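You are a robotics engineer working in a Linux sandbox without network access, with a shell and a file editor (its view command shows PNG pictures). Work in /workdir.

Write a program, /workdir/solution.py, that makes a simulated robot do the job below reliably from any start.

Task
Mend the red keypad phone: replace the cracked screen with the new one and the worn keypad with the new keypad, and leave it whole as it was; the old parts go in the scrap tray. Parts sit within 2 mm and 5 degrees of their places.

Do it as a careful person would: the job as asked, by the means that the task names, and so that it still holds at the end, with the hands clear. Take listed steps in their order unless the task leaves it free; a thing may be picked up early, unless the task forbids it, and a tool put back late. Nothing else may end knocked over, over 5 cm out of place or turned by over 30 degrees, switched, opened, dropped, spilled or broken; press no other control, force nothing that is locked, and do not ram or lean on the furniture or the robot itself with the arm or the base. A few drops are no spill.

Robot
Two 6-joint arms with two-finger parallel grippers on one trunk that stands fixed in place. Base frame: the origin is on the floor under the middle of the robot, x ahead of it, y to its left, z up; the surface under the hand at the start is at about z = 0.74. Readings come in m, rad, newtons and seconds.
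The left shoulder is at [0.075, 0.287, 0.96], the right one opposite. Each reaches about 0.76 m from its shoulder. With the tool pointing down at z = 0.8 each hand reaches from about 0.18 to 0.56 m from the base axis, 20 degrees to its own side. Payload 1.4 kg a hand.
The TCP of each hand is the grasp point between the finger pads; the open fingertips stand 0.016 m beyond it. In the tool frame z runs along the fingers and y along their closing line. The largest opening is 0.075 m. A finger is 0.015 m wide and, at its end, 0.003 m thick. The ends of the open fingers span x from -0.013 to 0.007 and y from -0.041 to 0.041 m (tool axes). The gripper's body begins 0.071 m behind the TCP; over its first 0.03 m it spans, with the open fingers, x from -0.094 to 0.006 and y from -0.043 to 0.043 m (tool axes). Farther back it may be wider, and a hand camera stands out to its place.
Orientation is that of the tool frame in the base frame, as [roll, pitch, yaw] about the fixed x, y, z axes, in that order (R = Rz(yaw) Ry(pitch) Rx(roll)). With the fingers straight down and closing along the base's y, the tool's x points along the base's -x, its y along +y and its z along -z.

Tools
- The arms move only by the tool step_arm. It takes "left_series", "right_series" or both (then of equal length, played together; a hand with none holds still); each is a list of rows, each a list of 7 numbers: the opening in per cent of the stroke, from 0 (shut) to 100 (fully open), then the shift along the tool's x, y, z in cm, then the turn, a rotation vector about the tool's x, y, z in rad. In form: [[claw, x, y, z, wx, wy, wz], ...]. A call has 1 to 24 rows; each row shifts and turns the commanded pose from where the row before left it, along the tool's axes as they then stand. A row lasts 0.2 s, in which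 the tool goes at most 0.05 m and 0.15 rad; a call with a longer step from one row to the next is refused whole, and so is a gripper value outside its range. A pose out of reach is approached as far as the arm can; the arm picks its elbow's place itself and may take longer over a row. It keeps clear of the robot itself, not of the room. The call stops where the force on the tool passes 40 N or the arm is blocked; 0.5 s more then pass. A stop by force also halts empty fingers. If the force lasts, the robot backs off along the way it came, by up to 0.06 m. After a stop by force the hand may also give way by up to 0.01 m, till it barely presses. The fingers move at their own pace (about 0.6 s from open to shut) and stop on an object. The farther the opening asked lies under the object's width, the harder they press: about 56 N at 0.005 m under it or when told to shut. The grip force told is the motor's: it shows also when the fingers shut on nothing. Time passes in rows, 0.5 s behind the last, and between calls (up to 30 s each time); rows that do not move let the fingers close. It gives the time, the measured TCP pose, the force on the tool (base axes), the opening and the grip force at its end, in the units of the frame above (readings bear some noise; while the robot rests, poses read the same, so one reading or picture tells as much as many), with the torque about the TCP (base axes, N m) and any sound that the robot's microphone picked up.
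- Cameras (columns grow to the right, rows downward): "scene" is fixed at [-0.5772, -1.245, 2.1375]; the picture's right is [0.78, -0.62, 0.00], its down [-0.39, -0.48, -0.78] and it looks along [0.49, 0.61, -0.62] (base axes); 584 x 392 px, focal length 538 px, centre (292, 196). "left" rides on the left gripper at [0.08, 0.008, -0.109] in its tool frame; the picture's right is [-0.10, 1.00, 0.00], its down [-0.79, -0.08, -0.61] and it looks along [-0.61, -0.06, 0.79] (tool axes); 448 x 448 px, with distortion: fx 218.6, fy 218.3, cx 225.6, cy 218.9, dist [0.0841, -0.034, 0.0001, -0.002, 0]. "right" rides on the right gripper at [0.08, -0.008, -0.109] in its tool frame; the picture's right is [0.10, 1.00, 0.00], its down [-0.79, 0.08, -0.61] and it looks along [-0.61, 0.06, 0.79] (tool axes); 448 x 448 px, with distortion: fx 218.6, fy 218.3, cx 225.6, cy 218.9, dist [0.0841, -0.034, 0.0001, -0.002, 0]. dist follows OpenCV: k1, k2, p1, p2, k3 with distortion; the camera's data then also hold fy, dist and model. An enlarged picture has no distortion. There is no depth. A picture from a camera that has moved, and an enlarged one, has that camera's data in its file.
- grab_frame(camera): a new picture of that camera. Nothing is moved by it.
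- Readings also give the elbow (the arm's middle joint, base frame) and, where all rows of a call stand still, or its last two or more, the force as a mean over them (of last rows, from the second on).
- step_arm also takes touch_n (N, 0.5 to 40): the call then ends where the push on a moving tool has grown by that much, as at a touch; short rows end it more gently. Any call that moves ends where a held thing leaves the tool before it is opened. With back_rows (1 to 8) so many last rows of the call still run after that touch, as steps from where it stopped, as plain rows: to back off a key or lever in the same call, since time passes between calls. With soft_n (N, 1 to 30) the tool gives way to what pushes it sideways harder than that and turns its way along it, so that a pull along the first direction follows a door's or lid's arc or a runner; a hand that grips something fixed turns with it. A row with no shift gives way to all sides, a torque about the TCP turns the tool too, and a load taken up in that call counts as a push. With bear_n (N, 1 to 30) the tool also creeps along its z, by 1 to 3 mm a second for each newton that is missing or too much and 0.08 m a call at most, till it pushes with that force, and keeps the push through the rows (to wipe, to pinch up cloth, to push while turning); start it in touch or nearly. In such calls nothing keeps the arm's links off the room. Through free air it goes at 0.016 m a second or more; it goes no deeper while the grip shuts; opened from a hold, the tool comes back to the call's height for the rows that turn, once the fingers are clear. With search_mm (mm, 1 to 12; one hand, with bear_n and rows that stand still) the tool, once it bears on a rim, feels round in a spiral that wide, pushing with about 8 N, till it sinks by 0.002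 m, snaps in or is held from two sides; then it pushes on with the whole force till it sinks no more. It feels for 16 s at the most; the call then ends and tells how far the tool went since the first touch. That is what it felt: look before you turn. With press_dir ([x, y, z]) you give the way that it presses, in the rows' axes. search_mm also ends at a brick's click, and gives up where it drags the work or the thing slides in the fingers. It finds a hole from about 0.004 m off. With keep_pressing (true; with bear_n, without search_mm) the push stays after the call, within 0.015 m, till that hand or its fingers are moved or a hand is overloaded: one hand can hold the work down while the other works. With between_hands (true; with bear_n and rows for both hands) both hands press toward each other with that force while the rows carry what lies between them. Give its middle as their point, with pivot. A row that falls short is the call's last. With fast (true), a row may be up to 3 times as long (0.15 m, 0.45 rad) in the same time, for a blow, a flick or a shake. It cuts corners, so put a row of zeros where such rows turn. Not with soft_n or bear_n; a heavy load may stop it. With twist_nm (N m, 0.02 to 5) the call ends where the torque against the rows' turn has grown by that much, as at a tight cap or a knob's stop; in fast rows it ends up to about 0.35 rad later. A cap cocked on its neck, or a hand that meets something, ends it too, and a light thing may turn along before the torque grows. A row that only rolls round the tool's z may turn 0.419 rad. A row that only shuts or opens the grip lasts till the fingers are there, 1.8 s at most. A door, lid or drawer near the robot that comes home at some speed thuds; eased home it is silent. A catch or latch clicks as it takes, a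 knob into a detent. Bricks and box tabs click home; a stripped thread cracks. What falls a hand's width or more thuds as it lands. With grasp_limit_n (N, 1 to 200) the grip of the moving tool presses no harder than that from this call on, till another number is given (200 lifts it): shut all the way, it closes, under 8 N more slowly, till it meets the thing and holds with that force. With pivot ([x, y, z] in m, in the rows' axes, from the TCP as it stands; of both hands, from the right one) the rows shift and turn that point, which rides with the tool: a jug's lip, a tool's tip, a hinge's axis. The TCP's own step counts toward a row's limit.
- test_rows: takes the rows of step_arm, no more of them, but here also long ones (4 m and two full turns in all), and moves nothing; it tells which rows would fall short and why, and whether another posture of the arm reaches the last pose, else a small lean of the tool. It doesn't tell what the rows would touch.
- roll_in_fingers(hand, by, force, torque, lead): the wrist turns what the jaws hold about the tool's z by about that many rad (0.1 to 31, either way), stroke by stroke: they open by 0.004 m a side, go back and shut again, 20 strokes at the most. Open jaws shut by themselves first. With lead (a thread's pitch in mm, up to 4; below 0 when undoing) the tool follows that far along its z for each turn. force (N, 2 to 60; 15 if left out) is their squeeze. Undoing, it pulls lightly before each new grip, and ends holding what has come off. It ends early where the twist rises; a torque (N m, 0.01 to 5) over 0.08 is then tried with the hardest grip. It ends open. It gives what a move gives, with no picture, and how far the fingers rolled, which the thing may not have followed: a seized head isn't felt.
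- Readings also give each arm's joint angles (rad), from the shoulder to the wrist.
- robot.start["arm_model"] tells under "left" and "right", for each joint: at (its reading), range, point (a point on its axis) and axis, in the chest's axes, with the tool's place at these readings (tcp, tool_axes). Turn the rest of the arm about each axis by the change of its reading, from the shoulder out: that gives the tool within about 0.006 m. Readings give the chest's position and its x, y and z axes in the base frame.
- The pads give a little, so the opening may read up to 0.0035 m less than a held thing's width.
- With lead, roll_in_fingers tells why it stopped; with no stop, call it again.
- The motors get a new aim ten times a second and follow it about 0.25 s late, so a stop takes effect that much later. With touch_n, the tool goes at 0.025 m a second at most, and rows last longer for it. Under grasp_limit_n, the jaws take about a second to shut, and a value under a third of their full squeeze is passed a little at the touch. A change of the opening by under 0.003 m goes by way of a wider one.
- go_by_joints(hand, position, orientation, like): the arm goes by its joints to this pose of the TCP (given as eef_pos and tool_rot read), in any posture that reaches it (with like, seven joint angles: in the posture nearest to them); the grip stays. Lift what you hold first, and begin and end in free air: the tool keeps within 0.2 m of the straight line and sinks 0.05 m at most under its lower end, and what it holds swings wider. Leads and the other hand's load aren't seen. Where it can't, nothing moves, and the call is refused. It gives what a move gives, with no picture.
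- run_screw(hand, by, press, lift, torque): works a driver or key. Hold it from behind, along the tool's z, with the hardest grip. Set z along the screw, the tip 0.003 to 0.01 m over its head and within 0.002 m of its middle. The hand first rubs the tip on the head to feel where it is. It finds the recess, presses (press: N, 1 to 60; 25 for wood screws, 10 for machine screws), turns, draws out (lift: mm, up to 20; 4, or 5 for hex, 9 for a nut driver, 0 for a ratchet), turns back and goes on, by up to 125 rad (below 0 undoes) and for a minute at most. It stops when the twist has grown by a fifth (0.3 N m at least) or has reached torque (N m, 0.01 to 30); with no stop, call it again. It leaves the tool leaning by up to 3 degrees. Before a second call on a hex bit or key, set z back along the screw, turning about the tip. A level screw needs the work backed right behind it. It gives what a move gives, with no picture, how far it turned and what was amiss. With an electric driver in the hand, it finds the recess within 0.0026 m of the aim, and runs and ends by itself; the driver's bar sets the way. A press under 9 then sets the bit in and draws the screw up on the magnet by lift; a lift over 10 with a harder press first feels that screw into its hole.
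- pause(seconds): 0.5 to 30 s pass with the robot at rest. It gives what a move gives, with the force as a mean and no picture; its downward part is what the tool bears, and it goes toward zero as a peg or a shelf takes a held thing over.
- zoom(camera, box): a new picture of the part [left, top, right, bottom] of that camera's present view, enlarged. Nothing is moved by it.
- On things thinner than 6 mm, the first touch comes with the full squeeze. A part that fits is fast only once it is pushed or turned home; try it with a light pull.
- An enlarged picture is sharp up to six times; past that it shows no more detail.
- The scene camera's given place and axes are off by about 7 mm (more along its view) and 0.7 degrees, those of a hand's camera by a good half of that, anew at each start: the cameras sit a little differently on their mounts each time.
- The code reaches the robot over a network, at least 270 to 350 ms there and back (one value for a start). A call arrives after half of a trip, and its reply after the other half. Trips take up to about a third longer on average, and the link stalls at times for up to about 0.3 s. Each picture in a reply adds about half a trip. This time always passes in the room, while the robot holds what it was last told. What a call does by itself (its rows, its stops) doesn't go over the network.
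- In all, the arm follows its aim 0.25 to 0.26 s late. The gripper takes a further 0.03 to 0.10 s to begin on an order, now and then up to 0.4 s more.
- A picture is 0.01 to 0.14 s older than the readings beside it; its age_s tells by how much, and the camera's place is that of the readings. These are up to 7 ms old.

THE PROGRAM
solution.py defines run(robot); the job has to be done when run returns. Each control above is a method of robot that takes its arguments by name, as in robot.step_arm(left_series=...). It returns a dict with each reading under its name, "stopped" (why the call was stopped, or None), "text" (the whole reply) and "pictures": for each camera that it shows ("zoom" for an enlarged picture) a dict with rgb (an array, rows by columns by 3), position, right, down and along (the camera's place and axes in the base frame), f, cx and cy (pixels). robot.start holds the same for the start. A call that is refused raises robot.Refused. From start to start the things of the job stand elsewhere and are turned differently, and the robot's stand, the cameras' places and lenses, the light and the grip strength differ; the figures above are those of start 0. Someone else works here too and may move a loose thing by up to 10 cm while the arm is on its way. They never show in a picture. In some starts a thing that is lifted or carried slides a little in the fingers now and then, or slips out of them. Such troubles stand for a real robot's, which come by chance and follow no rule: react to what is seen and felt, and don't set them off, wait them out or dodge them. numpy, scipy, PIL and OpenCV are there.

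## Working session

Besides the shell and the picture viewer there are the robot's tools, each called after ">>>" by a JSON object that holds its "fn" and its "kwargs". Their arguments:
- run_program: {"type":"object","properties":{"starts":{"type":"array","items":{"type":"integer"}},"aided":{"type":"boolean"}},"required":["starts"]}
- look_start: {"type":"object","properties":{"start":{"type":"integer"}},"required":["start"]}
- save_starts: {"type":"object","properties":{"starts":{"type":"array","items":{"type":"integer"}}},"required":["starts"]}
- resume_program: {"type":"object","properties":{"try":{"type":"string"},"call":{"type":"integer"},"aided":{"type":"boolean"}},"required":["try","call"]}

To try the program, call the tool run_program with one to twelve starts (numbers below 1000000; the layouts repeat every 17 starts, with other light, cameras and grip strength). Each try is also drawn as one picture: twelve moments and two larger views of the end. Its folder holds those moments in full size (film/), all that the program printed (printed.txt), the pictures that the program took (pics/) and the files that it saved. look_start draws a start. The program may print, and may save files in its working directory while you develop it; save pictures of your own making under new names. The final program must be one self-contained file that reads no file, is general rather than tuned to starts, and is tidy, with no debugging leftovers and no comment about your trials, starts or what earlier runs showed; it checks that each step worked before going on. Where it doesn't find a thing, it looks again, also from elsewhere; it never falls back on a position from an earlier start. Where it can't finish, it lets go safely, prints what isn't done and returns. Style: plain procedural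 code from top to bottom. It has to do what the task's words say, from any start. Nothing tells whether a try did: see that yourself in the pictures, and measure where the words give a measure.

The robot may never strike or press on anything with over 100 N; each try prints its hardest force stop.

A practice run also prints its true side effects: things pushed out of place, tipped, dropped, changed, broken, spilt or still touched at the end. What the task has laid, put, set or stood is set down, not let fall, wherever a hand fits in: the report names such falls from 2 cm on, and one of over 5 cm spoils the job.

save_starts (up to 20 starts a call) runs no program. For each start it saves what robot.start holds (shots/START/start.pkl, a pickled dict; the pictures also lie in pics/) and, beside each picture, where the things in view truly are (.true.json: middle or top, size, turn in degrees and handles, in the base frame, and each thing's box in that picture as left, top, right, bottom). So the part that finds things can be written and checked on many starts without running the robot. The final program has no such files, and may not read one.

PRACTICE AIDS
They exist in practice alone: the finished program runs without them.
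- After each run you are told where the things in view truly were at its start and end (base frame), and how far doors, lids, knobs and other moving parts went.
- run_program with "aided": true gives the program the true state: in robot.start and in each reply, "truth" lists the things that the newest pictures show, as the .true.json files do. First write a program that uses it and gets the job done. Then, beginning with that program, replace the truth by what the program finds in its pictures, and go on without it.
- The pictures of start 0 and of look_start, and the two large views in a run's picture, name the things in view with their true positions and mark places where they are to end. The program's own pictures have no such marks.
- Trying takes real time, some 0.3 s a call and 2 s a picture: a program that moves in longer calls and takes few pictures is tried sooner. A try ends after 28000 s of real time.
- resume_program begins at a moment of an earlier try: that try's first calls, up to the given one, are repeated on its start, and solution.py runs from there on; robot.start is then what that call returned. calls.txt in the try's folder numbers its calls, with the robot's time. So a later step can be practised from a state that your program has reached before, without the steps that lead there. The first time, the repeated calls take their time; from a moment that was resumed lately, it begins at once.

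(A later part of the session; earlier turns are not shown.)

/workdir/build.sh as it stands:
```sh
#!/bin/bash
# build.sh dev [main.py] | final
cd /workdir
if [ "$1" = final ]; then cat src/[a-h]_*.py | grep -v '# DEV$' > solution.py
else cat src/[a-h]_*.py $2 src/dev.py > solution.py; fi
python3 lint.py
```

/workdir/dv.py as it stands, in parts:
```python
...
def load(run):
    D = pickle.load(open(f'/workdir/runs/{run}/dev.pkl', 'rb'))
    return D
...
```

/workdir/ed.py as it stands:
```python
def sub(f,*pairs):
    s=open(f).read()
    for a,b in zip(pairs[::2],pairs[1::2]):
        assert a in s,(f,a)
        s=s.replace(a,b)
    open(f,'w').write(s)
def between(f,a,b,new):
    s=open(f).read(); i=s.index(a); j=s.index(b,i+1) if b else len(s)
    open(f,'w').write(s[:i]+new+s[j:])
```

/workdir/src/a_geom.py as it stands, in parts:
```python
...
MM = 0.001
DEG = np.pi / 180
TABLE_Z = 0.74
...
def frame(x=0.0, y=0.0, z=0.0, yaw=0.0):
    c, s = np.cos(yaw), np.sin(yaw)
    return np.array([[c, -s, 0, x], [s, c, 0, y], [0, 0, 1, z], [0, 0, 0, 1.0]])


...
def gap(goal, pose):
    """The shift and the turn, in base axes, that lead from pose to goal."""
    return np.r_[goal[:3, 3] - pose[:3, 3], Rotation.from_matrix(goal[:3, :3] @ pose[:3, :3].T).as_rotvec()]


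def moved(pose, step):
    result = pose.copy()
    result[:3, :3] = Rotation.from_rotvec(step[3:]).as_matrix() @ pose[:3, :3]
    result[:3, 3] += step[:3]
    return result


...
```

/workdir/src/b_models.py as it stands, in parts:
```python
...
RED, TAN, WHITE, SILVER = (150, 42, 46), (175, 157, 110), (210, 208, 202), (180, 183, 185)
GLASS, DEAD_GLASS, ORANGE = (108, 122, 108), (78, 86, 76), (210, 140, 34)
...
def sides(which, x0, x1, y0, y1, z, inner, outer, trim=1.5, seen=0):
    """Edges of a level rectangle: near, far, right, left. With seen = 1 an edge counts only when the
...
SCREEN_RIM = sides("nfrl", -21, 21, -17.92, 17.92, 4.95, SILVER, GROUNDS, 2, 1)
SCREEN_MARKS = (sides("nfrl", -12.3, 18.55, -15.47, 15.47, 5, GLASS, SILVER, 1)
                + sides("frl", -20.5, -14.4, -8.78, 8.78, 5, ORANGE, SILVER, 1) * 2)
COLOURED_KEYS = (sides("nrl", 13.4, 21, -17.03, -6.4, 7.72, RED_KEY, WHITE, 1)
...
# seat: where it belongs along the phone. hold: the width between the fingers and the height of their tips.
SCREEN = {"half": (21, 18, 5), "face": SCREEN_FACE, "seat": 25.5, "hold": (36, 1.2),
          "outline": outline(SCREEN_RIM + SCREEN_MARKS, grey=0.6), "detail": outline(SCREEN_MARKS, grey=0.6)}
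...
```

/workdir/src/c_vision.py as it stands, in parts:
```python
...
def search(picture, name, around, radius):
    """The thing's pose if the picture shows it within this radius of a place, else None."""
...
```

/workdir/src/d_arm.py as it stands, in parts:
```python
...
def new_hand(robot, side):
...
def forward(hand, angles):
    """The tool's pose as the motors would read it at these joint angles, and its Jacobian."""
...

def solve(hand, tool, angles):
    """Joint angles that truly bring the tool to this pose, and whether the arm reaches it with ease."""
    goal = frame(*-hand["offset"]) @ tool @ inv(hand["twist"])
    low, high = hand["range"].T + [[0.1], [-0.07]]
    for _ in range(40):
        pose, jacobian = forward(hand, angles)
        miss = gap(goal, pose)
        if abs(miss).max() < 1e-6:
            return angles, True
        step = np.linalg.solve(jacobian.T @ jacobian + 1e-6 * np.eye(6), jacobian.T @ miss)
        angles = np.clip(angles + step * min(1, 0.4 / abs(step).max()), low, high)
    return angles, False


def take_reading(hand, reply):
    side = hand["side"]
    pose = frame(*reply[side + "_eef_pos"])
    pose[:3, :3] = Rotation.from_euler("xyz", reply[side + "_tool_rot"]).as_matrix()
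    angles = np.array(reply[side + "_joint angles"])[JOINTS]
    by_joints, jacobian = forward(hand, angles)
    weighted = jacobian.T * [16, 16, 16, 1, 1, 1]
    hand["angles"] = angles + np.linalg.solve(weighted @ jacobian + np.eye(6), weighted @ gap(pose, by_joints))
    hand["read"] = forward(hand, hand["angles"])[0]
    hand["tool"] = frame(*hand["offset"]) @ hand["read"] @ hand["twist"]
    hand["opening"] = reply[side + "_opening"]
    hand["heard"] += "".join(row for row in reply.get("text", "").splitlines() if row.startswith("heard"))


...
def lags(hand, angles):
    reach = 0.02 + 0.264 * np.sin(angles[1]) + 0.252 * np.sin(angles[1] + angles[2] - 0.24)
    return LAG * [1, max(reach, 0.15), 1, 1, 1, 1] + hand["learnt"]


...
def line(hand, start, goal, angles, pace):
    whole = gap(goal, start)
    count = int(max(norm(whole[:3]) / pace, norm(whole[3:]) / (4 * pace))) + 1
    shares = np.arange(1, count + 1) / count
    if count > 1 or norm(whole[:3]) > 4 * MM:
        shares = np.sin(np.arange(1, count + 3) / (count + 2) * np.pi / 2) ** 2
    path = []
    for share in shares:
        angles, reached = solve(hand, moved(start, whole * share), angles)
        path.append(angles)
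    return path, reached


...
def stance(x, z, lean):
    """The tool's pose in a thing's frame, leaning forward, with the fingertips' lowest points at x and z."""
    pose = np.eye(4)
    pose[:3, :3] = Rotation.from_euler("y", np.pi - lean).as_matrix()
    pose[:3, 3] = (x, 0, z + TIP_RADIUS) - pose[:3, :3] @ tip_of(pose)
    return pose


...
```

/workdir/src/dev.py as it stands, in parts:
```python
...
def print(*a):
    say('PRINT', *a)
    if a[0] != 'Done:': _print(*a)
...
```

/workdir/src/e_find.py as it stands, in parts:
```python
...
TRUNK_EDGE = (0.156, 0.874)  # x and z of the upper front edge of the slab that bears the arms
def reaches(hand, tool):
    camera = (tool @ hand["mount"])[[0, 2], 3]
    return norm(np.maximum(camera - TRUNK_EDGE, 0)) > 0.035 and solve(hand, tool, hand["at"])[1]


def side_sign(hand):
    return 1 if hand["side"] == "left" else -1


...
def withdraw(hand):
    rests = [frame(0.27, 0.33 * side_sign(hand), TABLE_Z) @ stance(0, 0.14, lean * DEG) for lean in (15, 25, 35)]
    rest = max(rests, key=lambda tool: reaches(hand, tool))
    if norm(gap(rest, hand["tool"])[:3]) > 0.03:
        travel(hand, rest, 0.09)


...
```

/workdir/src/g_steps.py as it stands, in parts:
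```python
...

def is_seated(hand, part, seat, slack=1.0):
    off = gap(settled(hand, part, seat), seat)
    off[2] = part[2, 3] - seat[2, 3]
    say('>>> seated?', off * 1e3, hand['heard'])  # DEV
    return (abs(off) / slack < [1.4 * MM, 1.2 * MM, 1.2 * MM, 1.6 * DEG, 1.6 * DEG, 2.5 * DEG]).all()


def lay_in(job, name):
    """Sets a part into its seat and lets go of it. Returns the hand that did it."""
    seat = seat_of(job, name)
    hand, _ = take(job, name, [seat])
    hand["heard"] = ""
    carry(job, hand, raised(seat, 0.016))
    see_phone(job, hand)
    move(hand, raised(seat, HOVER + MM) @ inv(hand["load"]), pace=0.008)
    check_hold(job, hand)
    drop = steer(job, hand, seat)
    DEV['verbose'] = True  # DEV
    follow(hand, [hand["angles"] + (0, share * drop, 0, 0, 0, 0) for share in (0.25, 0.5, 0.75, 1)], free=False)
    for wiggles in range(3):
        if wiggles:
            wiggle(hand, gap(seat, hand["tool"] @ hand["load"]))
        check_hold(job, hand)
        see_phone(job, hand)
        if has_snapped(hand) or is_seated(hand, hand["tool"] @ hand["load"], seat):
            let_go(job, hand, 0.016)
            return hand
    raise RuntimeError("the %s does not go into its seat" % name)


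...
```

```bash
cd /workdir && cat > t37.py <<'EOF'
from dv import *
np.set_printoptions(precision=1)
class Rb: start=pickle.load(open(sorted(glob.glob('shots/*/start.pkl'))[0],'rb'))
H={s:new_hand(Rb,s) for s in('left','right')}
rows=[r for r in pickle.load(open('follows.pkl','rb')) if r['free']]
keys=sorted({(r['run'],r['side']) for r in rows})
for r in rows:
    h=H[r['side']]; P,J=forward(h,r['aim']); A=np.eye(6); p=P[:3,3]-[.28,.12*(1 if r['side']=='left' else -1),.98]
    A[:3,3:]=-np.array([[0,-p[2],p[1]],[p[2],0,-p[0]],[-p[1],p[0],0]]); r['G']=np.linalg.solve(J,A)
    L=lags(h,r['angles']); r['L']=np.where(r['way']>0,L[1],L[0]); r['y']=r['aim']-r['angles']-r['L']; r['ok']=(r['way']!=0)&(abs(r['angles']-r['before'])>.0025)
def feats(r,mode):
    F=[np.diag(r['L'])*0.15]
    if 'j' in mode: F.append(np.diag([1,2,3,3,2,2])*1e-3)
    if 'c' in mode: F.append(r['G']*[1e-3,1e-3,1e-3,3e-3,3e-3,3e-3])
    return np.hstack(F)
sd=np.array([2,3,4,3.5,2,2])*1e-3
for mode in ('','j','c','jc'):
    res=[[] for _ in range(6)]; far=[]
    for k in keys:
        R=[r for r in rows if (r['run'],r['side'])==k]
        X=np.vstack([(feats(r,mode)/sd[:,None])[r['ok']] for r in R]); y=np.concatenate([(r['y']/sd)[r['ok']] for r in R])
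        c=np.linalg.solve(X.T@X+np.eye(X.shape[1]),X.T@y)
        if mode=='c' and k[0][-1] in '57': print(k,c)
        for r in R:
            e=r['y']-feats(r,mode)@c
            for j in range(6):
                if r['ok'][j]: res[j].append(e[j])
            if r['ok'][2] and r['angles'][2]<1: far.append(e[2])
    print(mode.ljust(3),np.array([np.sqrt(np.mean(np.square(v))) for v in res+[far]])*1e3)
# online Kalman
for mode,q in (('j',0.02),('c',0.0),('c',0.01),('c',0.03),('c',0.1),('jc',0.02)):
    res=[[] for _ in range(6)]; far=[]
    for k in keys:
        R=[r for r in rows if (r['run'],r['side'])==k]; n=feats(R[0],mode).shape[1]; c=np.zeros(n); P=np.eye(n)
        for i,r in enumerate(R):
            F=feats(r,mode); e=r['y']-F@c
            if i>3:
                for j in range(6):
                    if r['ok'][j]: res[j].append(e[j])
                if r['ok'][2] and r['angles'][2]<1: far.append(e[2])
            P=P+np.diag([0]*6+[q]*(n-6)); X=(F/sd[:,None])[r['ok']]; P=inv(inv(P)+X.T@X); c=c+P@X.T@(e/sd)[r['ok']]
    print('kalman',mode.ljust(3),q,np.array([np.sqrt(np.mean(np.square(v))) for v in res+[far]])*1e3)
for mode,gc,gd in (('joint',.25,.25),('joint',.3,.1),('cart',.25,.25),('cart',.3,.1),('cart',.2,.15),('cart',.4,.15)):
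    res=[[] for _ in range(6)]; far=[]
    for k in keys:
        R=[r for r in rows if (r['run'],r['side'])==k]; c=np.zeros(6); d=np.zeros(6)
        for i,r in enumerate(R):
            G=r['G'] if mode=='cart' else np.eye(6); e=(r['y']-G@c-r['way']*d)*r['ok']
            if i>3:
                for j in range(6):
                    if r['ok'][j]: res[j].append(e[j])
                if r['ok'][2] and r['angles'][2]<1: far.append(e[2])
            e=np.clip(e,-.015,.015); c=c+np.linalg.solve(G,gc*e); d=d+gd*e*r['way']
    print(mode,gc,gd,np.array([np.sqrt(np.mean(np.square(v))) for v in res+[far]])*1e3)
EOF
python3 t37.py
```

```text
    [ 2.3  3.8  7.5  5.   2.4  2.7 13.4]
j   [ 2.1  3.5  6.6  4.7  2.   2.5 10.9]
('017_start5', 'left') [ 0.7  1.5  0.3  1.   0.8  0.7  0.2 -0.4 -0.6  0.  -0.3  0.2]
('017_start5', 'right') [ 0.4  0.6  0.4 -0.9  0.1  0.6 -0.2  0.3 -0.1 -0.1 -0.2 -0.2]
('018_start25', 'left') [-0.1  0.1 -0.7  0.4  0.1 -1.1 -0.3  0.6 -1.1  1.1  1.6  0.6]
('018_start25', 'right') [ 0.8  0.7 -0.1 -1.5  0.3 -0.1  0.5 -1.   1.7 -3.1 -0.5  0.1]
('018_start7', 'left') [ 0.2  0.7 -2.9 -1.4  0.2 -1.5  0.9 -0.3  0.9 -1.4 -2.7  0.2]
('018_start7', 'right') [ 0.3  1.5  1.1  0.6 -0.7  0.7 -0.6 -0.6 -1.3 -0.5  0.3 -0.1]
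c   [ 1.9  3.5  6.2  4.6  2.   2.4 10.4]
jc  [ 1.9  3.4  6.1  4.5  1.9  2.3 10.1]
kalman j   0.02 [ 2.3  4.   7.3  5.   2.3  2.8 12.4]
kalman c   0.0 [ 2.2  4.   7.5  5.   2.4  2.6 13. ]
kalman c   0.01 [ 2.2  4.   7.5  5.   2.3  2.6 13.3]
kalman c   0.03 [ 2.3  4.1  7.8  5.1  2.4  2.7 13.9]
kalman c   0.1 [ 2.4  4.3  8.1  5.2  2.5  2.8 14.6]
kalman jc  0.02 [ 2.3  4.1  7.7  5.1  2.4  2.7 13.6]
joint 0.25 0.25 [ 2.4  4.   7.3  5.1  2.3  2.9 11.8]
joint 0.3 0.1 [ 2.3  4.   7.2  5.   2.4  2.9 11.9]
cart 0.25 0.25 [ 2.3  4.1  7.1  5.1  2.4  2.7 12.1]
cart 0.3 0.1 [ 2.2  4.1  7.1  5.1  2.5  2.7 12.1]
cart 0.2 0.15 [ 2.2  4.   7.   5.   2.4  2.7 12. ]
cart 0.4 0.15 [ 2.3  4.2  7.2  5.2  2.5  2.8 12.3]
```

```bash
cd /workdir && cat > t38.py <<'EOF'
exec(open('t37.py').read().split('def feats')[0])
for k in [('018_start7','left'),('018_start25','right')]:
    print(k)
    for r in rows:
        if (r['run'],r['side'])==k and (r['ok'][2]): print(r['n'],r['rows'],r['angles'][1:4].round(2).tolist(),((r['angles']-r['before'])*1e3).round()[1:4],(r['y']*r['ok']*1e3).round()[1:4])
EOF
python3 t38.py
```

```text
('018_start7', 'left')
10 14 [1.06, 0.78, 1.1] [ 1314. -1600.   340.] [ 8. -2. -1.]
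12 14 [0.37, 1.68, 0.87] [-683.  907. -233.] [-8.  9. -7.]
14 8 [-0.24, 2.34, 0.82] [-609.  654.  -53.] [-4.  5. -4.]
32 14 [1.13, 0.7, 1.21] [ 1365. -1633.   391.] [ 14. -13.   6.]
35 4 [1.12, 0.82, 1.11] [ -8. 120. -96.] [-11. -13.   7.]
37 3 [1.12, 0.86, 1.06] [  1.  34. -52.] [  0. -21.  13.]
39 1 [1.12, 0.83, 1.06] [  2. -31.   2.] [ 0. 15.  0.]
43 1 [1.12, 0.86, 1.06] [-0. 33. -2.] [  0. -18.   0.]
45 1 [1.12, 0.85, 1.06] [  2. -10.   2.] [ 0. -4.  0.]
47 1 [1.12, 0.84, 1.06] [ -1. -14.  -1.] [0. 5. 0.]
49 1 [1.12, 0.86, 1.06] [ 0. 22. -1.] [  0. -24.   0.]
51 1 [1.12, 0.86, 1.06] [ 1. -3.  1.] [ 0. -9.  0.]
53 1 [1.13, 0.82, 1.08] [  2. -33.  21.] [  0.  16. -15.]
55 1 [1.12, 0.84, 1.07] [ -2.  21. -16.] [  0. -21.  12.]
58 5 [1.11, 0.8, 1.12] [-17. -42.  52.] [-5.  9. -8.]
60 20 [0.57, 1.84, 0.6] [-540. 1035. -514.] [-1.  2. -1.]
62 11 [0.78, 1.52, 0.73] [ 208. -320.  127.] [ -4. -15.   1.]
68 13 [1.14, 0.72, 1.05] [ 372. -806.  323.] [-10.  10. -14.]
71 4 [1.13, 0.78, 0.98] [ -6.  57. -69.] [ -2. -20.   5.]
73 4 [1.14, 0.81, 0.93] [  1.  28. -45.] [  0. -21.   8.]
77 1 [1.14, 0.83, 0.91] [ -1.  19. -17.] [  0. -27.  12.]
89 1 [1.14, 0.81, 0.93] [  0. -17.  15.] [ 0. -7. -4.]
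93 1 [1.15, 0.82, 0.92] [-1. 14. -6.] [  0. -27.   0.]
98 4 [1.12, 0.79, 0.97] [-23. -29.  50.] [  2. -27.   6.]
99 4 [1.14, 0.71, 1.04] [ 12. -84.  70.] [ 2. -7. -4.]
102 4 [1.15, 0.77, 0.98] [ 13.  63. -61.] [ -4. -24.   6.]
104 3 [1.15, 0.79, 0.94] [  2.  19. -40.] [ -0. -11.   2.]
106 1 [1.15, 0.81, 0.93] [ -2.  22. -14.] [  0. -23.   9.]
110 1 [1.15, 0.8, 0.93] [  0. -14.   0.] [ 0. -4.  0.]
112 1 [1.15, 0.8, 0.94] [-0.  7.  8.] [  0. -18.  -4.]
115 5 [1.14, 0.76, 0.99] [ -6. -40.  56.] [-9. -6. -8.]
118 21 [0.41, 2.09, 0.31] [-732. 1326. -682.] [ 2. -7.  0.]
120 7 [0.44, 2.08, 0.31] [29. -9. -7.] [ 0. -1. -8.]
126 11 [-0.22, 2.33, 0.81] [-673.  249.  514.] [-11.   9. -11.]
206 15 [0.8, 1.47, 0.68] [1019. -864. -121.] [  3. -15.   2.]
208 4 [0.84, 1.47, 0.63] [ 41.   9. -57.] [-1. -8.  0.]
210 4 [0.86, 1.49, 0.59] [ 20.  16. -38.] [  5. -13.   1.]
214 1 [0.86, 1.49, 0.57] [  1.   3. -15.] [ 0. -6. -1.]
217 5 [0.83, 1.48, 0.61] [-25. -18.  40.] [-15.  -2.  -4.]
219 11 [1.13, 0.79, 1.04] [ 292. -685.  425.] [-11.  10. -11.]
222 3 [1.11, 0.85, 1.0] [-11.  57. -43.] [ -4. -29.   8.]
228 1 [1.11, 0.86, 0.97] [-1.  8. -4.] [  0. -15.   0.]
231 1 [1.1, 0.86, 0.97] [-0.  5.  2.] [  0. -16.   0.]
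252 4 [1.14, 0.77, 1.05] [ 47. -64.  14.] [  4. -12.  -1.]
261 17 [-0.22, 2.32, 0.81] [-1339.  1572.  -258.] [-4. -7. -2.]
('018_start25', 'right')
5 13 [0.63, 1.29, 1.02] [  896. -1083.   249.] [ 10. -10.   3.]
7 6 [1.07, 0.79, 0.97] [ 432. -505.  -41.] [  4.  -1. -23.]
9 18 [-0.26, 2.39, 0.74] [-1325.  1602.  -236.] [ -5. -14.  23.]
69 10 [0.63, 1.32, 0.96] [  891. -1068.   218.] [  9. -21.  16.]
71 9 [0.86, 1.43, 0.32] [ 233.  106. -631.] [-3.  2.  0.]
73 3 [0.89, 1.41, 0.34] [ 22. -18.  14.] [-0. -5.  3.]
75 4 [0.91, 1.42, 0.3] [ 26.   7. -37.] [ 0.  3. -1.]
84 5 [0.88, 1.41, 0.34] [-29. -10.  39.] [-5. -9.  6.]
86 15 [1.21, 0.68, 0.79] [ 330. -726.  446.] [-16.  27. -12.]
89 4 [1.22, 0.72, 0.76] [  2.  40. -21.] [  0. -30.   8.]
105 1 [1.23, 0.61, 0.84] [  5. -34.  19.] [-10.  25. -15.]
106 1 [1.23, 0.61, 0.85] [ 2. -8. 14.] [  0.   4. -13.]
107 1 [1.23, 0.61, 0.85] [-2.  3. -2.] [ 0. -8.  0.]
109 1 [1.22, 0.61, 0.85] [-4.  6. -3.] [  0. -22.  13.]
111 1 [1.23, 0.6, 0.87] [  7. -16.  15.] [  0. -15.   8.]
112 1 [1.24, 0.58, 0.89] [  6. -21.  22.] [ 0. -7. -1.]
113 1 [1.23, 0.58, 0.89] [-5.  5.  4.] [  0. -30.  12.]
114 1 [1.24, 0.55, 0.92] [  7. -31.  24.] [-0. -0. -4.]
115 1 [1.24, 0.53, 0.94] [  5. -23.  23.] [-0. -3. -8.]
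```

```bash
cd /workdir && cat > t38.py <<'EOF'
exec(open('t37.py').read().split('def feats')[0])
for j in (1,2,3):
  for w in (-1,1):
    for lab,lo,hi in (('small',0,.02),('mid',.02,.15),('big',.15,9)):
        out=[]
        for a,b in ((.4,.75),(.75,.95),(.95,1.2),(1.2,1.5),(1.5,1.8),(1.8,2.6)):
            y=np.array([r['y'][j] for r in rows if r['ok'][j] and r['way'][j]==w and a<r['angles'][2]<b and lo<abs(r['goal'][j]-r['before'][j])<hi])*1e3
            out.append(f"{y.mean():5.1f}+-{y.std():4.1f}({len(y):3})" if len(y) else ' '*16)
        print(j,f'{w:2}',lab.ljust(5),' '.join(out))
EOF
python3 t38.py
```

```text
1 -1 small -10.4+- 0.0(  1)  -1.0+- 4.4( 32)  -4.6+- 1.8(  2)  -2.9+- 3.0(  5)  -2.6+- 1.3(  8)  -3.5+- 1.4(  3)
1 -1 mid                     -1.9+- 3.5(  2)  -3.7+- 6.0(  9)  -4.7+- 3.8( 21)  -5.4+- 3.0( 22)  -6.6+- 2.9( 29)
1 -1 big                                                        0.5+- 1.9(  2)  -3.5+- 3.3(  7)  -3.5+- 4.2( 83)
1  1 small   1.9+- 0.0(  1)   2.9+- 4.6( 28)   2.6+- 2.8( 13)   2.4+- 3.2( 26)   2.5+- 2.5( 26)   2.3+- 3.0( 12)
1  1 mid                      2.1+- 5.6( 10)   4.6+- 3.3( 15)   4.4+- 3.2( 45)   3.5+- 3.0( 58)   3.9+- 3.2( 84)
1  1 big     0.3+-12.6(  5)   0.4+- 5.5( 23)   3.4+- 5.8( 13)   5.1+- 3.2( 54)   2.8+- 3.2( 44)   4.2+- 3.5( 73)
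2 -1 small  -6.3+-14.8(  9)   5.1+-10.6( 15)   3.9+- 7.2(  5)  -1.6+- 4.4( 20)   2.6+- 5.1( 14)   2.0+- 3.9( 29)
2 -1 mid    -7.3+- 0.0(  1)  -2.3+-13.3( 25)  -0.2+- 8.1( 11)  -0.5+- 6.6( 19)   0.3+- 5.1( 17)  -1.2+- 2.8( 11)
2 -1 big     7.4+-14.7(  5)   7.5+-10.5( 21)   3.8+- 7.6( 12)  -3.2+- 6.1( 51)  -1.1+- 4.0( 29)  -0.3+- 4.5( 26)
2  1 small -30.1+- 0.0(  1) -11.5+-13.3( 27)  -2.3+- 6.4( 12)   0.4+- 5.4( 34)   0.4+- 4.5( 35)   0.4+- 4.2( 50)
2  1 mid                     -2.8+-12.7( 26)   4.1+- 5.6( 12)   3.1+- 3.3( 16)   3.7+- 3.8( 16)   1.2+- 5.0( 22)
2  1 big                      1.7+- 7.9(  4)   6.3+- 6.5(  2)  -0.3+- 6.4( 11)   1.7+- 6.3( 29)   2.1+- 4.7(125)
3 -1 small   8.1+- 0.3(  2)   3.8+- 7.3( 21)   1.0+- 5.2( 10)  -0.3+- 4.9( 25)  -0.1+- 3.3( 24)   0.4+- 5.6( 25)
3 -1 mid                      1.8+- 7.5( 34)   0.1+- 5.8( 22)  -2.9+- 4.1( 47)  -2.2+- 4.2( 60)  -1.2+- 4.9( 79)
3 -1 big                     -7.7+- 4.0(  3) -10.5+- 0.0(  1)  -3.2+- 3.0(  8)  -2.7+- 4.8( 16)  -1.9+- 4.5( 61)
3  1 small  -1.3+- 9.5( 10)  -4.8+- 5.7(  8)  -2.3+- 4.6(  5)  -2.3+- 3.4( 14)  -2.9+- 3.1(  9)  -1.8+- 4.0( 17)
3  1 mid     0.5+- 5.9(  3)  -1.0+- 7.9( 25)   0.0+- 6.0( 10)   0.9+- 5.1( 28)  -0.3+- 4.2( 40)  -1.2+- 3.9( 73)
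3  1 big    -6.8+- 8.9(  3)  -7.6+- 7.7( 17)  -3.4+- 7.1( 12)   1.2+- 4.4( 43)  -1.5+- 4.8( 16)   0.8+- 6.0( 35)
```

```bash
cd /workdir && cat > e1.py <<'EOF'
from ed import *
between('src/d_arm.py','def solve(','def take_reading(','''def solve(hand, tool, angles):
    """Joint angles that truly bring the tool to this pose, and how far they miss it.
    Where a joint is near the end of its range, the tool's turn gives way before its place does."""
    goal = frame(*-hand["offset"]) @ tool @ inv(hand["twist"])
    low, high = hand["range"].T + [[0.1], [-0.07]]
    weights = np.diag(np.repeat([1, 0.03], 3))
    for _ in range(40):
        pose, jacobian = forward(hand, angles)
        miss, usable = gap(goal, pose), np.ones(6, bool)
        for _ in range(3):
            step = np.linalg.lstsq(weights @ jacobian * usable, weights @ miss, rcond=1e-4)[0]
            usable &= np.where(step > 0, angles < high, angles > low)
        if abs(step).max() < 1e-5:
            break
        angles = np.clip(angles + step * min(1, 0.4 / abs(step).max()), low, high)
    return angles, miss


''')
sub('src/d_arm.py',
'''        angles, reached = solve(hand, moved(start, whole * share), angles)
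        path.append(angles)
    return path, reached
''','''        angles, miss = solve(hand, moved(start, whole * share), angles)
        path.append(angles)
    return path, norm(miss[:3]) < 4 * MM and norm(miss[3:]) < 20 * DEG
''')
sub('src/e_find.py','''    return norm(np.maximum(camera - TRUNK_EDGE, 0)) > 0.035 and solve(hand, tool, hand["at"])[1]
''','''    return norm(np.maximum(camera - TRUNK_EDGE, 0)) > 0.035 and norm(solve(hand, tool, hand["at"])[1]) < 1e-4
''',
'''    rests = [frame(0.27, 0.33 * side_sign(hand), TABLE_Z) @ stance(0, 0.14, lean * DEG) for lean in (15, 25, 35)]
    rest = max(rests, key=lambda tool: reaches(hand, tool))
''','''    rest = frame(0.27, 0.33 * side_sign(hand), TABLE_Z) @ stance(0, 0.14, 15 * DEG)
''')
sub('src/g_steps.py','is_seated(hand, hand["tool"] @ hand["load"], seat):','is_seated(hand, hand["tool"] @ hand["load"], seat, 1 + 0.4 * wiggles):',
'def is_seated(hand, part, seat, slack=1.0):','def is_seated(hand, part, seat, slack):')
sub('src/b_models.py','"hold": (36, 1.2)','"hold": (36, 1.7)',
'''SCREEN_MARKS = (sides("nfrl", -12.3, 18.55, -15.47, 15.47, 5, GLASS, SILVER, 1)
                + sides("frl", -20.5, -14.4, -8.78, 8.78, 5, ORANGE, SILVER, 1) * 2)''',
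'''SCREEN_MARKS = (sides("nfrl", -12.34, 18.61, -15.52, 15.52, 5.15, GLASS, SILVER, 1)
                + sides("frl", -20.5, -14.45, -8.81, 8.81, 5.15, ORANGE, SILVER, 1) * 2)''')
EOF
python3 e1.py && ./build.sh dev && cat > t39.py <<'EOF'
from dv import *
import time
class Rb: start=pickle.load(open(sorted(glob.glob('shots/*/start.pkl'))[0],'rb'))
h=new_hand(Rb,'right'); print(h['range'].T)
for tool in [frame(.53,.06,.74)@stance(0,z,35*DEG) for z in (.03,.06,.09,.14)]+[frame(.27,-.33,.74)@stance(0,.14,l*DEG) for l in (15,5,-5)]+[frame(.6,.1,.74)@stance(0,.03,10*DEG)]:
    t=time.time(); a,m=solve(h,tool,h['at']); print(a,m*1e3,reaches(h,tool),round((time.time()-t)*500,1))
EOF
python3 t39.py
```

```text
[[-2.58 -1.54  0.4  -1.54  0.03 -2.06]
 [ 3.02  2.06  3.05  1.54  3.11  2.06]]
[0.73 1.15 0.87 0.63 1.96 0.63] [ 0.  0.  0. -0. -0.  0.] True 2.1
[0.73 1.12 0.82 0.72 1.96 0.63] [ 0.  0.  0. -0.  0.  0.] True 1.7
[0.73 1.1  0.73 0.83 1.96 0.63] [ 0.  0.  0. -0.  0. -0.] True 1.8
[0.73 1.12 0.5  1.03 1.96 0.63] [ 0.02  0.02  0.01 -5.79  7.65 -2.63] False 1.8
[-0.14 -0.26  2.37  0.77  1.53 -0.14] [-0.  0. -0. -0.  0.  0.] True 1.5
[-0.12 -0.08  2.23  0.91  1.56 -0.12] [-0.  0.  0. -0.  0.  0.] True 1.5
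[-0.11  0.07  2.11  1.05  1.58 -0.11] [ 0. -0. -0. -0. -0. -0.] True 1.3
[0.63 1.39 0.5  0.5  1.68 0.62] [   2.12    1.56    0.15 -350.91  499.21    4.61] False 8.1
```

>>> {"fn": "run_program", "kwargs": {"starts": [2,25,30,34,35,37,42,43,45,50], "aided": true}}

```text
start 2: the program ran to its end; ended at 343 s after 191 calls; force stops 0; side effects: none; picture: runs/019_start2/film.png
truly, at the start (base frame, m): new screen middle [0.462, -0.196, 0.755], turned -59.0 degrees; new keypad middle [0.386, -0.242, 0.757], turned -59.0 degrees; keypad phone body middle [0.455, 0.01, 0.766], turned -90.0 degrees; red front cover middle [0.455, 0.01, 0.773], turned -90.0 degrees; cracked screen middle [0.481, 0.01, 0.772], turned -90.0 degrees; worn keypad middle [0.43, 0.01, 0.773], turned -90.0 degrees; mend scrap top [0.457, 0.285, 0.744], turned -81.0 degrees; phone vice middle [0.455, 0.01, 0.753], turned -90.0 degrees; spares board middle [0.421, -0.221, 0.746], turned -59.0 degrees; scrap tray middle [0.457, 0.285, 0.752], turned -81.0 degrees
truly, at the end (base frame, m): new screen middle [0.48, 0.01, 0.772], turned -90.0 degrees; new keypad middle [0.429, 0.01, 0.773], turned -90.0 degrees; keypad phone body middle [0.455, 0.01, 0.766], turned -90.0 degrees; red front cover middle [0.455, 0.01, 0.773], turned -90.0 degrees; cracked screen middle [0.416, 0.28, 0.746], turned -80.0 degrees; worn keypad middle [0.474, 0.287, 0.748], turned -81.0 degrees; mend scrap top [0.457, 0.285, 0.744], turned -81.0 degrees; spares board middle [0.421, -0.221, 0.746], turned -59.0 degrees; scrap tray middle [0.457, 0.285, 0.752], turned -81.0 degrees; phone vice middle [0.455, 0.01, 0.753], turned -90.0 degrees
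The phone is mended.

start 25: the program ran to its end; ended at 323 s after 201 calls; force stops 0; side effects: none; picture: runs/019_start25/film.png
truly, at the start (base frame, m): new screen middle [0.563, -0.121, 0.755], turned -97.0 degrees; new keypad middle [0.476, -0.11, 0.757], turned -97.0 degrees; keypad phone body middle [0.505, 0.06, 0.766], turned -90.0 degrees; red front cover middle [0.505, 0.06, 0.773], turned -90.0 degrees; cracked screen middle [0.531, 0.06, 0.772], turned -90.0 degrees; worn keypad middle [0.48, 0.06, 0.773], turned -90.0 degrees; mend scrap top [0.497, 0.365, 0.744], turned -69.0 degrees; scrap tray middle [0.497, 0.365, 0.752], turned -69.0 degrees; phone vice middle [0.505, 0.06, 0.753], turned -90.0 degrees; spares board middle [0.515, -0.115, 0.746], turned -97.0 degrees
truly, at the end (base frame, m): new screen middle [0.53, 0.06, 0.772], turned -90.0 degrees; new keypad middle [0.48, 0.06, 0.773], turned -90.0 degrees; keypad phone body middle [0.505, 0.06, 0.766], turned -90.0 degrees; red front cover middle [0.505, 0.06, 0.773], turned -90.0 degrees; cracked screen middle [0.46, 0.35, 0.746], turned -69.0 degrees; worn keypad middle [0.513, 0.374, 0.748], turned -68.0 degrees; mend scrap top [0.497, 0.365, 0.744], turned -69.0 degrees; scrap tray middle [0.497, 0.365, 0.752], turned -69.0 degrees; spares board middle [0.515, -0.115, 0.746], turned -97.0 degrees; phone vice middle [0.505, 0.06, 0.753], turned -90.0 degrees
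The phone is mended.

start 30: the program ran to its end; ended at 339 s after 208 calls; force stops 0; side effects: none; picture: runs/019_start30/film.png
truly, at the start (base frame, m): new screen middle [0.407, -0.269, 0.755], turned -80.0 degrees; new keypad middle [0.32, -0.284, 0.757], turned -80.0 degrees; keypad phone body middle [0.355, -0.04, 0.766], turned -90.0 degrees; red front cover middle [0.355, -0.04, 0.773], turned -90.0 degrees; cracked screen middle [0.38, -0.04, 0.772], turned -90.0 degrees; worn keypad middle [0.329, -0.04, 0.773], turned -90.0 degrees; mend scrap top [0.341, 0.273, 0.744], turned -107.0 degrees; spares board middle [0.359, -0.277, 0.746], turned -80.0 degrees; phone vice middle [0.355, -0.04, 0.753], turned -90.0 degrees; scrap tray middle [0.341, 0.273, 0.752], turned -107.0 degrees; leaflet middle [0.618, -0.063, 0.873], turned -95.0 degrees; orange cloth middle [0.619, -0.371, 0.757], its own corners [[0.601, -0.398, 0.741], [0.632, -0.461, 0.741], [0.639, -0.432, 0.767], [0.612, -0.385, 0.8]], 16% lying open; green cloth middle [0.615, 0.288, 0.757], its own corners [[0.62, 0.396, 0.741], [0.656, 0.274, 0.748], [0.607, 0.235, 0.783], [0.536, 0.371, 0.741]], 35% lying open
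truly, at the end (base frame, m): new screen middle [0.381, -0.04, 0.772], turned -90.0 degrees; new keypad middle [0.329, -0.04, 0.773], turned -90.0 degrees; keypad phone body middle [0.355, -0.04, 0.766], turned -90.0 degrees; red front cover middle [0.355, -0.04, 0.773], turned -90.0 degrees; cracked screen middle [0.301, 0.288, 0.746], turned -107.0 degrees; worn keypad middle [0.358, 0.273, 0.748], turned -107.0 degrees; mend scrap top [0.341, 0.273, 0.744], turned -107.0 degrees; scrap tray middle [0.341, 0.273, 0.752], turned -107.0 degrees; spares board middle [0.359, -0.277, 0.746], turned -80.0 degrees; phone vice middle [0.355, -0.04, 0.753], turned -90.0 degrees; green cloth middle [0.615, 0.288, 0.757], its own corners [[0.62, 0.396, 0.741], [0.656, 0.274, 0.748], [0.607, 0.235, 0.783], [0.536, 0.371, 0.741]], 35% lying open; orange cloth middle [0.619, -0.371, 0.757], its own corners [[0.601, -0.398, 0.741], [0.632, -0.461, 0.741], [0.639, -0.432, 0.767], [0.612, -0.385, 0.8]], 16% lying open; leaflet middle [0.618, -0.063, 0.873], turned -95.0 degrees
The phone is mended.

start 34: the program ran to its end; ended at 326 s after 186 calls; force stops 0; side effects: none; picture: runs/019_start34/film.png
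truly, at the start (base frame, m): new screen middle [0.494, -0.19, 0.755], turned -90.0 degrees; new keypad middle [0.406, -0.189, 0.757], turned -90.0 degrees; keypad phone body middle [0.405, 0.01, 0.766], turned -90.0 degrees; red front cover middle [0.405, 0.01, 0.773], turned -90.0 degrees; cracked screen middle [0.431, 0.01, 0.772], turned -90.0 degrees; worn keypad middle [0.38, 0.01, 0.773], turned -90.0 degrees; mend scrap top [0.393, 0.292, 0.744], turned -67.0 degrees; scrap tray middle [0.393, 0.292, 0.752], turned -67.0 degrees; phone vice middle [0.405, 0.01, 0.753], turned -90.0 degrees; green cloth middle [0.665, 0.338, 0.757], its own corners [[0.67, 0.446, 0.741], [0.706, 0.324, 0.748], [0.657, 0.285, 0.783], [0.586, 0.421, 0.741]], 35% lying open; spares board middle [0.446, -0.189, 0.746], turned -90.0 degrees; leaflet middle [0.738, 0.004, 0.873], turned -92.0 degrees
truly, at the end (base frame, m): new screen middle [0.43, 0.01, 0.772], turned -90.0 degrees; new keypad middle [0.379, 0.01, 0.773], turned -90.0 degrees; keypad phone body middle [0.405, 0.01, 0.766], turned -90.0 degrees; red front cover middle [0.405, 0.01, 0.773], turned -89.0 degrees; cracked screen middle [0.353, 0.274, 0.746], turned -68.0 degrees; worn keypad middle [0.41, 0.295, 0.748], turned -67.0 degrees; mend scrap top [0.395, 0.288, 0.744], turned -67.0 degrees; scrap tray middle [0.395, 0.288, 0.752], turned -67.0 degrees; spares board middle [0.446, -0.189, 0.746], turned -90.0 degrees; phone vice middle [0.405, 0.01, 0.753], turned -90.0 degrees; green cloth middle [0.665, 0.338, 0.757], its own corners [[0.67, 0.446, 0.741], [0.706, 0.324, 0.748], [0.657, 0.285, 0.783], [0.586, 0.421, 0.741]], 35% lying open; orange cloth middle [0.669, -0.321, 0.757], its own corners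 [[0.651, -0.348, 0.741], [0.682, -0.411, 0.741], [0.689, -0.382, 0.767], [0.662, -0.335, 0.8]], 16% lying open
The phone is mended.

start 35: the program ran to its end; ended at 367 s after 228 calls; force stops 0; side effects: none; picture: runs/019_start35/film.png
truly, at the start (base frame, m): new screen middle [0.537, -0.276, 0.755], turned -102.0 degrees; new keypad middle [0.451, -0.258, 0.757], turned -102.0 degrees; keypad phone body middle [0.455, -0.04, 0.766], turned -90.0 degrees; red front cover middle [0.455, -0.04, 0.773], turned -90.0 degrees; cracked screen middle [0.48, -0.04, 0.772], turned -90.0 degrees; worn keypad middle [0.429, -0.04, 0.773], turned -90.0 degrees; mend scrap top [0.448, 0.254, 0.744], turned -81.0 degrees; phone vice middle [0.455, -0.04, 0.753], turned -90.0 degrees; scrap tray middle [0.448, 0.254, 0.752], turned -81.0 degrees; spares board middle [0.49, -0.266, 0.746], turned -102.0 degrees
truly, at the end (base frame, m): new screen middle [0.48, -0.04, 0.772], turned -90.0 degrees; new keypad middle [0.429, -0.04, 0.773], turned -90.0 degrees; keypad phone body middle [0.455, -0.04, 0.766], turned -90.0 degrees; red front cover middle [0.455, -0.04, 0.773], turned -90.0 degrees; cracked screen middle [0.408, 0.248, 0.746], turned -81.0 degrees; worn keypad middle [0.465, 0.26, 0.748], turned -80.0 degrees; mend scrap top [0.448, 0.254, 0.744], turned -81.0 degrees; scrap tray middle [0.448, 0.254, 0.752], turned -81.0 degrees; spares board middle [0.49, -0.266, 0.746], turned -102.0 degrees; phone vice middle [0.455, -0.04, 0.753], turned -90.0 degrees
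The phone is mended.

start 37: the program ran to its end; ended at 332 s after 191 calls; force stops 0; side effects: none; picture: runs/019_start37/film.png
truly, at the start (base frame, m): new screen middle [0.436, -0.145, 0.755], turned -77.0 degrees; new keypad middle [0.35, -0.165, 0.757], turned -77.0 degrees; keypad phone body middle [0.355, 0.06, 0.766], turned -90.0 degrees; red front cover middle [0.355, 0.06, 0.773], turned -90.0 degrees; cracked screen middle [0.381, 0.06, 0.772], turned -90.0 degrees; worn keypad middle [0.33, 0.06, 0.773], turned -90.0 degrees; mend scrap top [0.342, 0.339, 0.744], turned -72.0 degrees; spares board middle [0.389, -0.156, 0.746], turned -77.0 degrees; phone vice middle [0.355, 0.06, 0.753], turned -90.0 degrees; scrap tray middle [0.342, 0.339, 0.752], turned -72.0 degrees; orange cloth middle [0.619, -0.271, 0.757], its own corners [[0.602, -0.298, 0.741], [0.632, -0.361, 0.741], [0.639, -0.332, 0.767], [0.612, -0.285, 0.8]], 16% lying open; leaflet middle [0.668, 0.022, 0.873], turned -93.0 degrees
truly, at the end (base frame, m): new screen middle [0.38, 0.06, 0.772], turned -90.0 degrees; new keypad middle [0.33, 0.06, 0.773], turned -90.0 degrees; keypad phone body middle [0.355, 0.06, 0.766], turned -90.0 degrees; red front cover middle [0.355, 0.06, 0.773], turned -90.0 degrees; cracked screen middle [0.304, 0.324, 0.746], turned -71.0 degrees; worn keypad middle [0.361, 0.34, 0.748], turned -71.0 degrees; mend scrap top [0.344, 0.334, 0.744], turned -71.0 degrees; scrap tray middle [0.344, 0.334, 0.752], turned -71.0 degrees; spares board middle [0.389, -0.156, 0.746], turned -77.0 degrees; phone vice middle [0.355, 0.06, 0.753], turned -90.0 degrees; green cloth middle [0.615, 0.388, 0.757], its own corners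 [[0.62, 0.496, 0.741], [0.656, 0.374, 0.748], [0.607, 0.335, 0.783], [0.536, 0.471, 0.741]], 35% lying open; orange cloth middle [0.619, -0.271, 0.757], its own corners [[0.602, -0.298, 0.741], [0.632, -0.361, 0.741], [0.639, -0.332, 0.767], [0.612, -0.285, 0.8]], 16% lying open
The phone is mended.

start 42: the program ran to its end; ended at 355 s after 210 calls; force stops 0; side effects: none; picture: runs/019_start42/film.png
truly, at the start (base frame, m): new screen middle [0.563, -0.121, 0.755], turned -97.0 degrees; new keypad middle [0.476, -0.11, 0.757], turned -97.0 degrees; keypad phone body middle [0.505, 0.06, 0.766], turned -90.0 degrees; red front cover middle [0.505, 0.06, 0.773], turned -90.0 degrees; cracked screen middle [0.531, 0.06, 0.772], turned -90.0 degrees; worn keypad middle [0.48, 0.06, 0.773], turned -90.0 degrees; mend scrap top [0.498, 0.365, 0.744], turned -69.0 degrees; phone vice middle [0.505, 0.06, 0.753], turned -90.0 degrees; scrap tray middle [0.498, 0.365, 0.752], turned -69.0 degrees; spares board middle [0.515, -0.115, 0.746], turned -97.0 degrees
truly, at the end (base frame, m): new screen middle [0.53, 0.06, 0.772], turned -90.0 degrees; new keypad middle [0.48, 0.06, 0.773], turned -90.0 degrees; keypad phone body middle [0.505, 0.06, 0.766], turned -90.0 degrees; red front cover middle [0.505, 0.06, 0.773], turned -90.0 degrees; cracked screen middle [0.457, 0.353, 0.746], turned -69.0 degrees; worn keypad middle [0.515, 0.376, 0.748], turned -69.0 degrees; mend scrap top [0.497, 0.369, 0.744], turned -69.0 degrees; scrap tray middle [0.497, 0.369, 0.752], turned -69.0 degrees; spares board middle [0.515, -0.115, 0.746], turned -97.0 degrees; phone vice middle [0.505, 0.06, 0.753], turned -90.0 degrees
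Trying again: the cover has moved
The phone is mended.

start 43: the program ran to its end; ended at 363 s after 209 calls; force stops 0; side effects: none; picture: runs/019_start43/film.png
truly, at the start (base frame, m): new screen middle [0.491, -0.116, 0.755], turned -123.0 degrees; new keypad middle [0.417, -0.069, 0.757], turned -123.0 degrees; keypad phone body middle [0.405, 0.11, 0.766], turned -90.0 degrees; red front cover middle [0.405, 0.11, 0.773], turned -90.0 degrees; cracked screen middle [0.431, 0.11, 0.772], turned -90.0 degrees; worn keypad middle [0.38, 0.11, 0.773], turned -90.0 degrees; mend scrap top [0.398, 0.364, 0.744], turned -93.0 degrees; phone vice middle [0.405, 0.11, 0.753], turned -90.0 degrees; scrap tray middle [0.398, 0.364, 0.752], turned -93.0 degrees; spares board middle [0.45, -0.09, 0.746], turned -123.0 degrees
truly, at the end (base frame, m): new screen middle [0.43, 0.11, 0.772], turned -90.0 degrees; new keypad middle [0.379, 0.11, 0.773], turned -90.0 degrees; keypad phone body middle [0.405, 0.11, 0.766], turned -90.0 degrees; red front cover middle [0.405, 0.11, 0.773], turned -90.0 degrees; cracked screen middle [0.357, 0.367, 0.746], turned -93.0 degrees; worn keypad middle [0.415, 0.369, 0.748], turned -93.0 degrees; mend scrap top [0.398, 0.364, 0.744], turned -93.0 degrees; scrap tray middle [0.398, 0.364, 0.752], turned -93.0 degrees; phone vice middle [0.405, 0.11, 0.753], turned -90.0 degrees; spares board middle [0.45, -0.09, 0.746], turned -123.0 degrees; green cloth middle [0.665, 0.438, 0.757], its own corners [[0.67, 0.546, 0.741], [0.706, 0.424, 0.748], [0.657, 0.385, 0.783], [0.586, 0.521, 0.741]], 35% lying open; orange cloth middle [0.669, -0.221, 0.757], its own corners [[0.652, -0.248, 0.741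], [0.682, -0.311, 0.741], [0.689, -0.282, 0.767], [0.662, -0.235, 0.8]], 16% lying open
Trying again: the new screen is not where it was
The phone is mended.

start 45: the program ran to its end; ended at 357 s after 207 calls; force stops 0; side effects: none; picture: runs/019_start45/film.png
truly, at the start (base frame, m): new screen middle [0.492, -0.088, 0.755], turned -59.0 degrees; new keypad middle [0.417, -0.133, 0.757], turned -59.0 degrees; keypad phone body middle [0.455, 0.11, 0.766], turned -90.0 degrees; red front cover middle [0.455, 0.11, 0.773], turned -90.0 degrees; cracked screen middle [0.481, 0.11, 0.772], turned -90.0 degrees; worn keypad middle [0.43, 0.11, 0.773], turned -90.0 degrees; mend scrap top [0.441, 0.424, 0.744], turned -90.0 degrees; spares board middle [0.451, -0.113, 0.746], turned -59.0 degrees; phone vice middle [0.455, 0.11, 0.753], turned -90.0 degrees; scrap tray middle [0.441, 0.424, 0.752], turned -90.0 degrees
truly, at the end (base frame, m): new screen middle [0.481, 0.11, 0.772], turned -90.0 degrees; new keypad middle [0.429, 0.11, 0.773], turned -90.0 degrees; keypad phone body middle [0.455, 0.11, 0.766], turned -90.0 degrees; red front cover middle [0.455, 0.11, 0.773], turned -90.0 degrees; cracked screen middle [0.399, 0.425, 0.746], turned -89.0 degrees; worn keypad middle [0.46, 0.423, 0.748], turned -89.0 degrees; mend scrap top [0.441, 0.426, 0.744], turned -90.0 degrees; scrap tray middle [0.441, 0.426, 0.752], turned -90.0 degrees; spares board middle [0.451, -0.113, 0.746], turned -59.0 degrees; phone vice middle [0.455, 0.11, 0.753], turned -90.0 degrees
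The phone is mended.

start 50: the program ran to its end; ended at 383 s after 221 calls; force stops 0; side effects: none; picture: runs/019_start50/film.png
truly, at the start (base frame, m): new screen middle [0.521, -0.201, 0.755], turned -61.0 degrees; new keypad middle [0.445, -0.244, 0.757], turned -61.0 degrees; keypad phone body middle [0.455, 0.01, 0.766], turned -90.0 degrees; red front cover middle [0.455, 0.01, 0.773], turned -90.0 degrees; cracked screen middle [0.481, 0.01, 0.772], turned -90.0 degrees; worn keypad middle [0.43, 0.01, 0.773], turned -90.0 degrees; mend scrap top [0.45, 0.314, 0.744], turned -94.0 degrees; scrap tray middle [0.45, 0.314, 0.752], turned -94.0 degrees; phone vice middle [0.455, 0.01, 0.753], turned -90.0 degrees; spares board middle [0.48, -0.224, 0.746], turned -61.0 degrees; green cloth middle [0.715, 0.338, 0.757], its own corners [[0.72, 0.446, 0.741], [0.756, 0.324, 0.748], [0.707, 0.285, 0.783], [0.636, 0.421, 0.741]], 35% lying open
truly, at the end (base frame, m): new screen middle [0.481, 0.01, 0.772], turned -90.0 degrees; new keypad middle [0.429, 0.01, 0.773], turned -90.0 degrees; keypad phone body middle [0.455, 0.01, 0.766], turned -90.0 degrees; red front cover middle [0.455, 0.01, 0.773], turned -89.0 degrees; cracked screen middle [0.41, 0.322, 0.746], turned -94.0 degrees; worn keypad middle [0.471, 0.315, 0.748], turned -94.0 degrees; mend scrap top [0.45, 0.318, 0.744], turned -95.0 degrees; scrap tray middle [0.45, 0.318, 0.752], turned -95.0 degrees; spares board middle [0.48, -0.224, 0.746], turned -61.0 degrees; phone vice middle [0.455, 0.01, 0.753], turned -90.0 degrees
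The phone is mended.
```

```bash
cd /workdir
cp -r src good019; cat > odd <<'EOF'
#!/bin/bash
# odd RUNPREFIX : unusual lines
for d in runs/$1*; do python3 - $d <<'PY'
import sys,re
for l in open(sys.argv[1]+'/log.txt'):
    l=re.sub(' +',' ',l.strip()); show=False
    m=re.search(r'\] (held|sight|phone) ?([a-z ]*) ([01]\.\d+) ',l)
    if m:
        v=[float(x) for x in re.findall(r'-?\d+\.\d*',l.split('[')[-1])]; s=float(m.group(3))
        if m.group(1)=='held' and (max(map(abs,v[3:]))>33 or max(map(abs,v[:3]))>1.7 or s<.85): show=True
        if m.group(1)=='sight' and s<.85: show=True
        if m.group(1)=='phone' and s<.66: show=True
    if 'Trying' in l or 'None' in l and 'look_around' in l or 'stopped' in l or 'REPLY' in l and 'heard' in l and not re.search(r"'heard: (pop|snap)'",l): show=True
    if show: print(sys.argv[1][14:].ljust(5),l[:150])
PY
done
EOF
chmod +x odd; ./odd 019;  ./odd 018 | grep -v "^2 \|^25 "; python3 t33.py 019 | tail -3; ./sts 019 | awk '{print $1,$2,$3,gsub(/\[/,"")}' | awk '{s[$3]=s[$3] " " $4} END{for(k in s)print k,s[k]}'
```

```text
2     [92 179s] held new screen 1.0 [ 1.1 -1. 1.1 -37. -22.4 1.4]
37    [131 236s] phone 0.65 [ 1.6 -0.4 -0.2 3.8 1.2 -2.7]
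37    [140 246s] phone 0.62 [-0. -0.2 -0.1 1.5 1.2 -0.5]
37    [143 250s] phone 0.63 [-0.2 0.1 -0. -0.9 0.6 1. ]
42    [160 278s] sight cover 0.04 [-0.2 8.7 0.6 -0.6 -1.1 10.7]
42    [162 278s] PRINT Trying again: the cover has moved
43    [75 148s] sight new screen 0.24 [ -9.6 -5.8 -0.7 -27. -1.3 -3.5]
43    [76 148s] look_around new screen left [ 496.8 -116.1 744.7] 0.131 None
43    [76 148s] PRINT Trying again: the new screen is not where it was
43    [90 185s] held new screen 1.0 [ -0.5 -0.8 0.7 -35.7 21. -0. ]
10    [6 12s] look_around vice right [420. -1. 740.] 0.225 None
10    [9 21s] look_around vice left [420. 99. 740.] 0.225 None
29    [133 242s] phone 0.54 [-0.7 -0.8 -0.8 -0.8 3.5 -4.4]
29    [148 258s] phone 0.61 [ 0.2 0.3 0.2 3.3 -1.4 -1.7]
7     [97 175s] PRINT Trying again: the fingers do not get round the cracked screen
7     [241 402s] held cover 0.8 [-0. -0. 0. -0.5 0.1 -1.6]
new screen [-0.05  0.14 -0.02  0.  ] [0.13 0.07 0.16 0.  ]
new keypad [-0.15  0.05 -0.08  0.1 ] [0.18 0.07 0.14 0.3 ]
cover [-0.05 -0.03 -0.87  1.  ] [0.12 0.14 0.29 0.  ]
screen  2 2 2 3 2 2 3 4 2 2
keypad  2 2 2 2 2 2 3 2 2 2
cover  4 1 3 3 4 3 3 3 3 3
```

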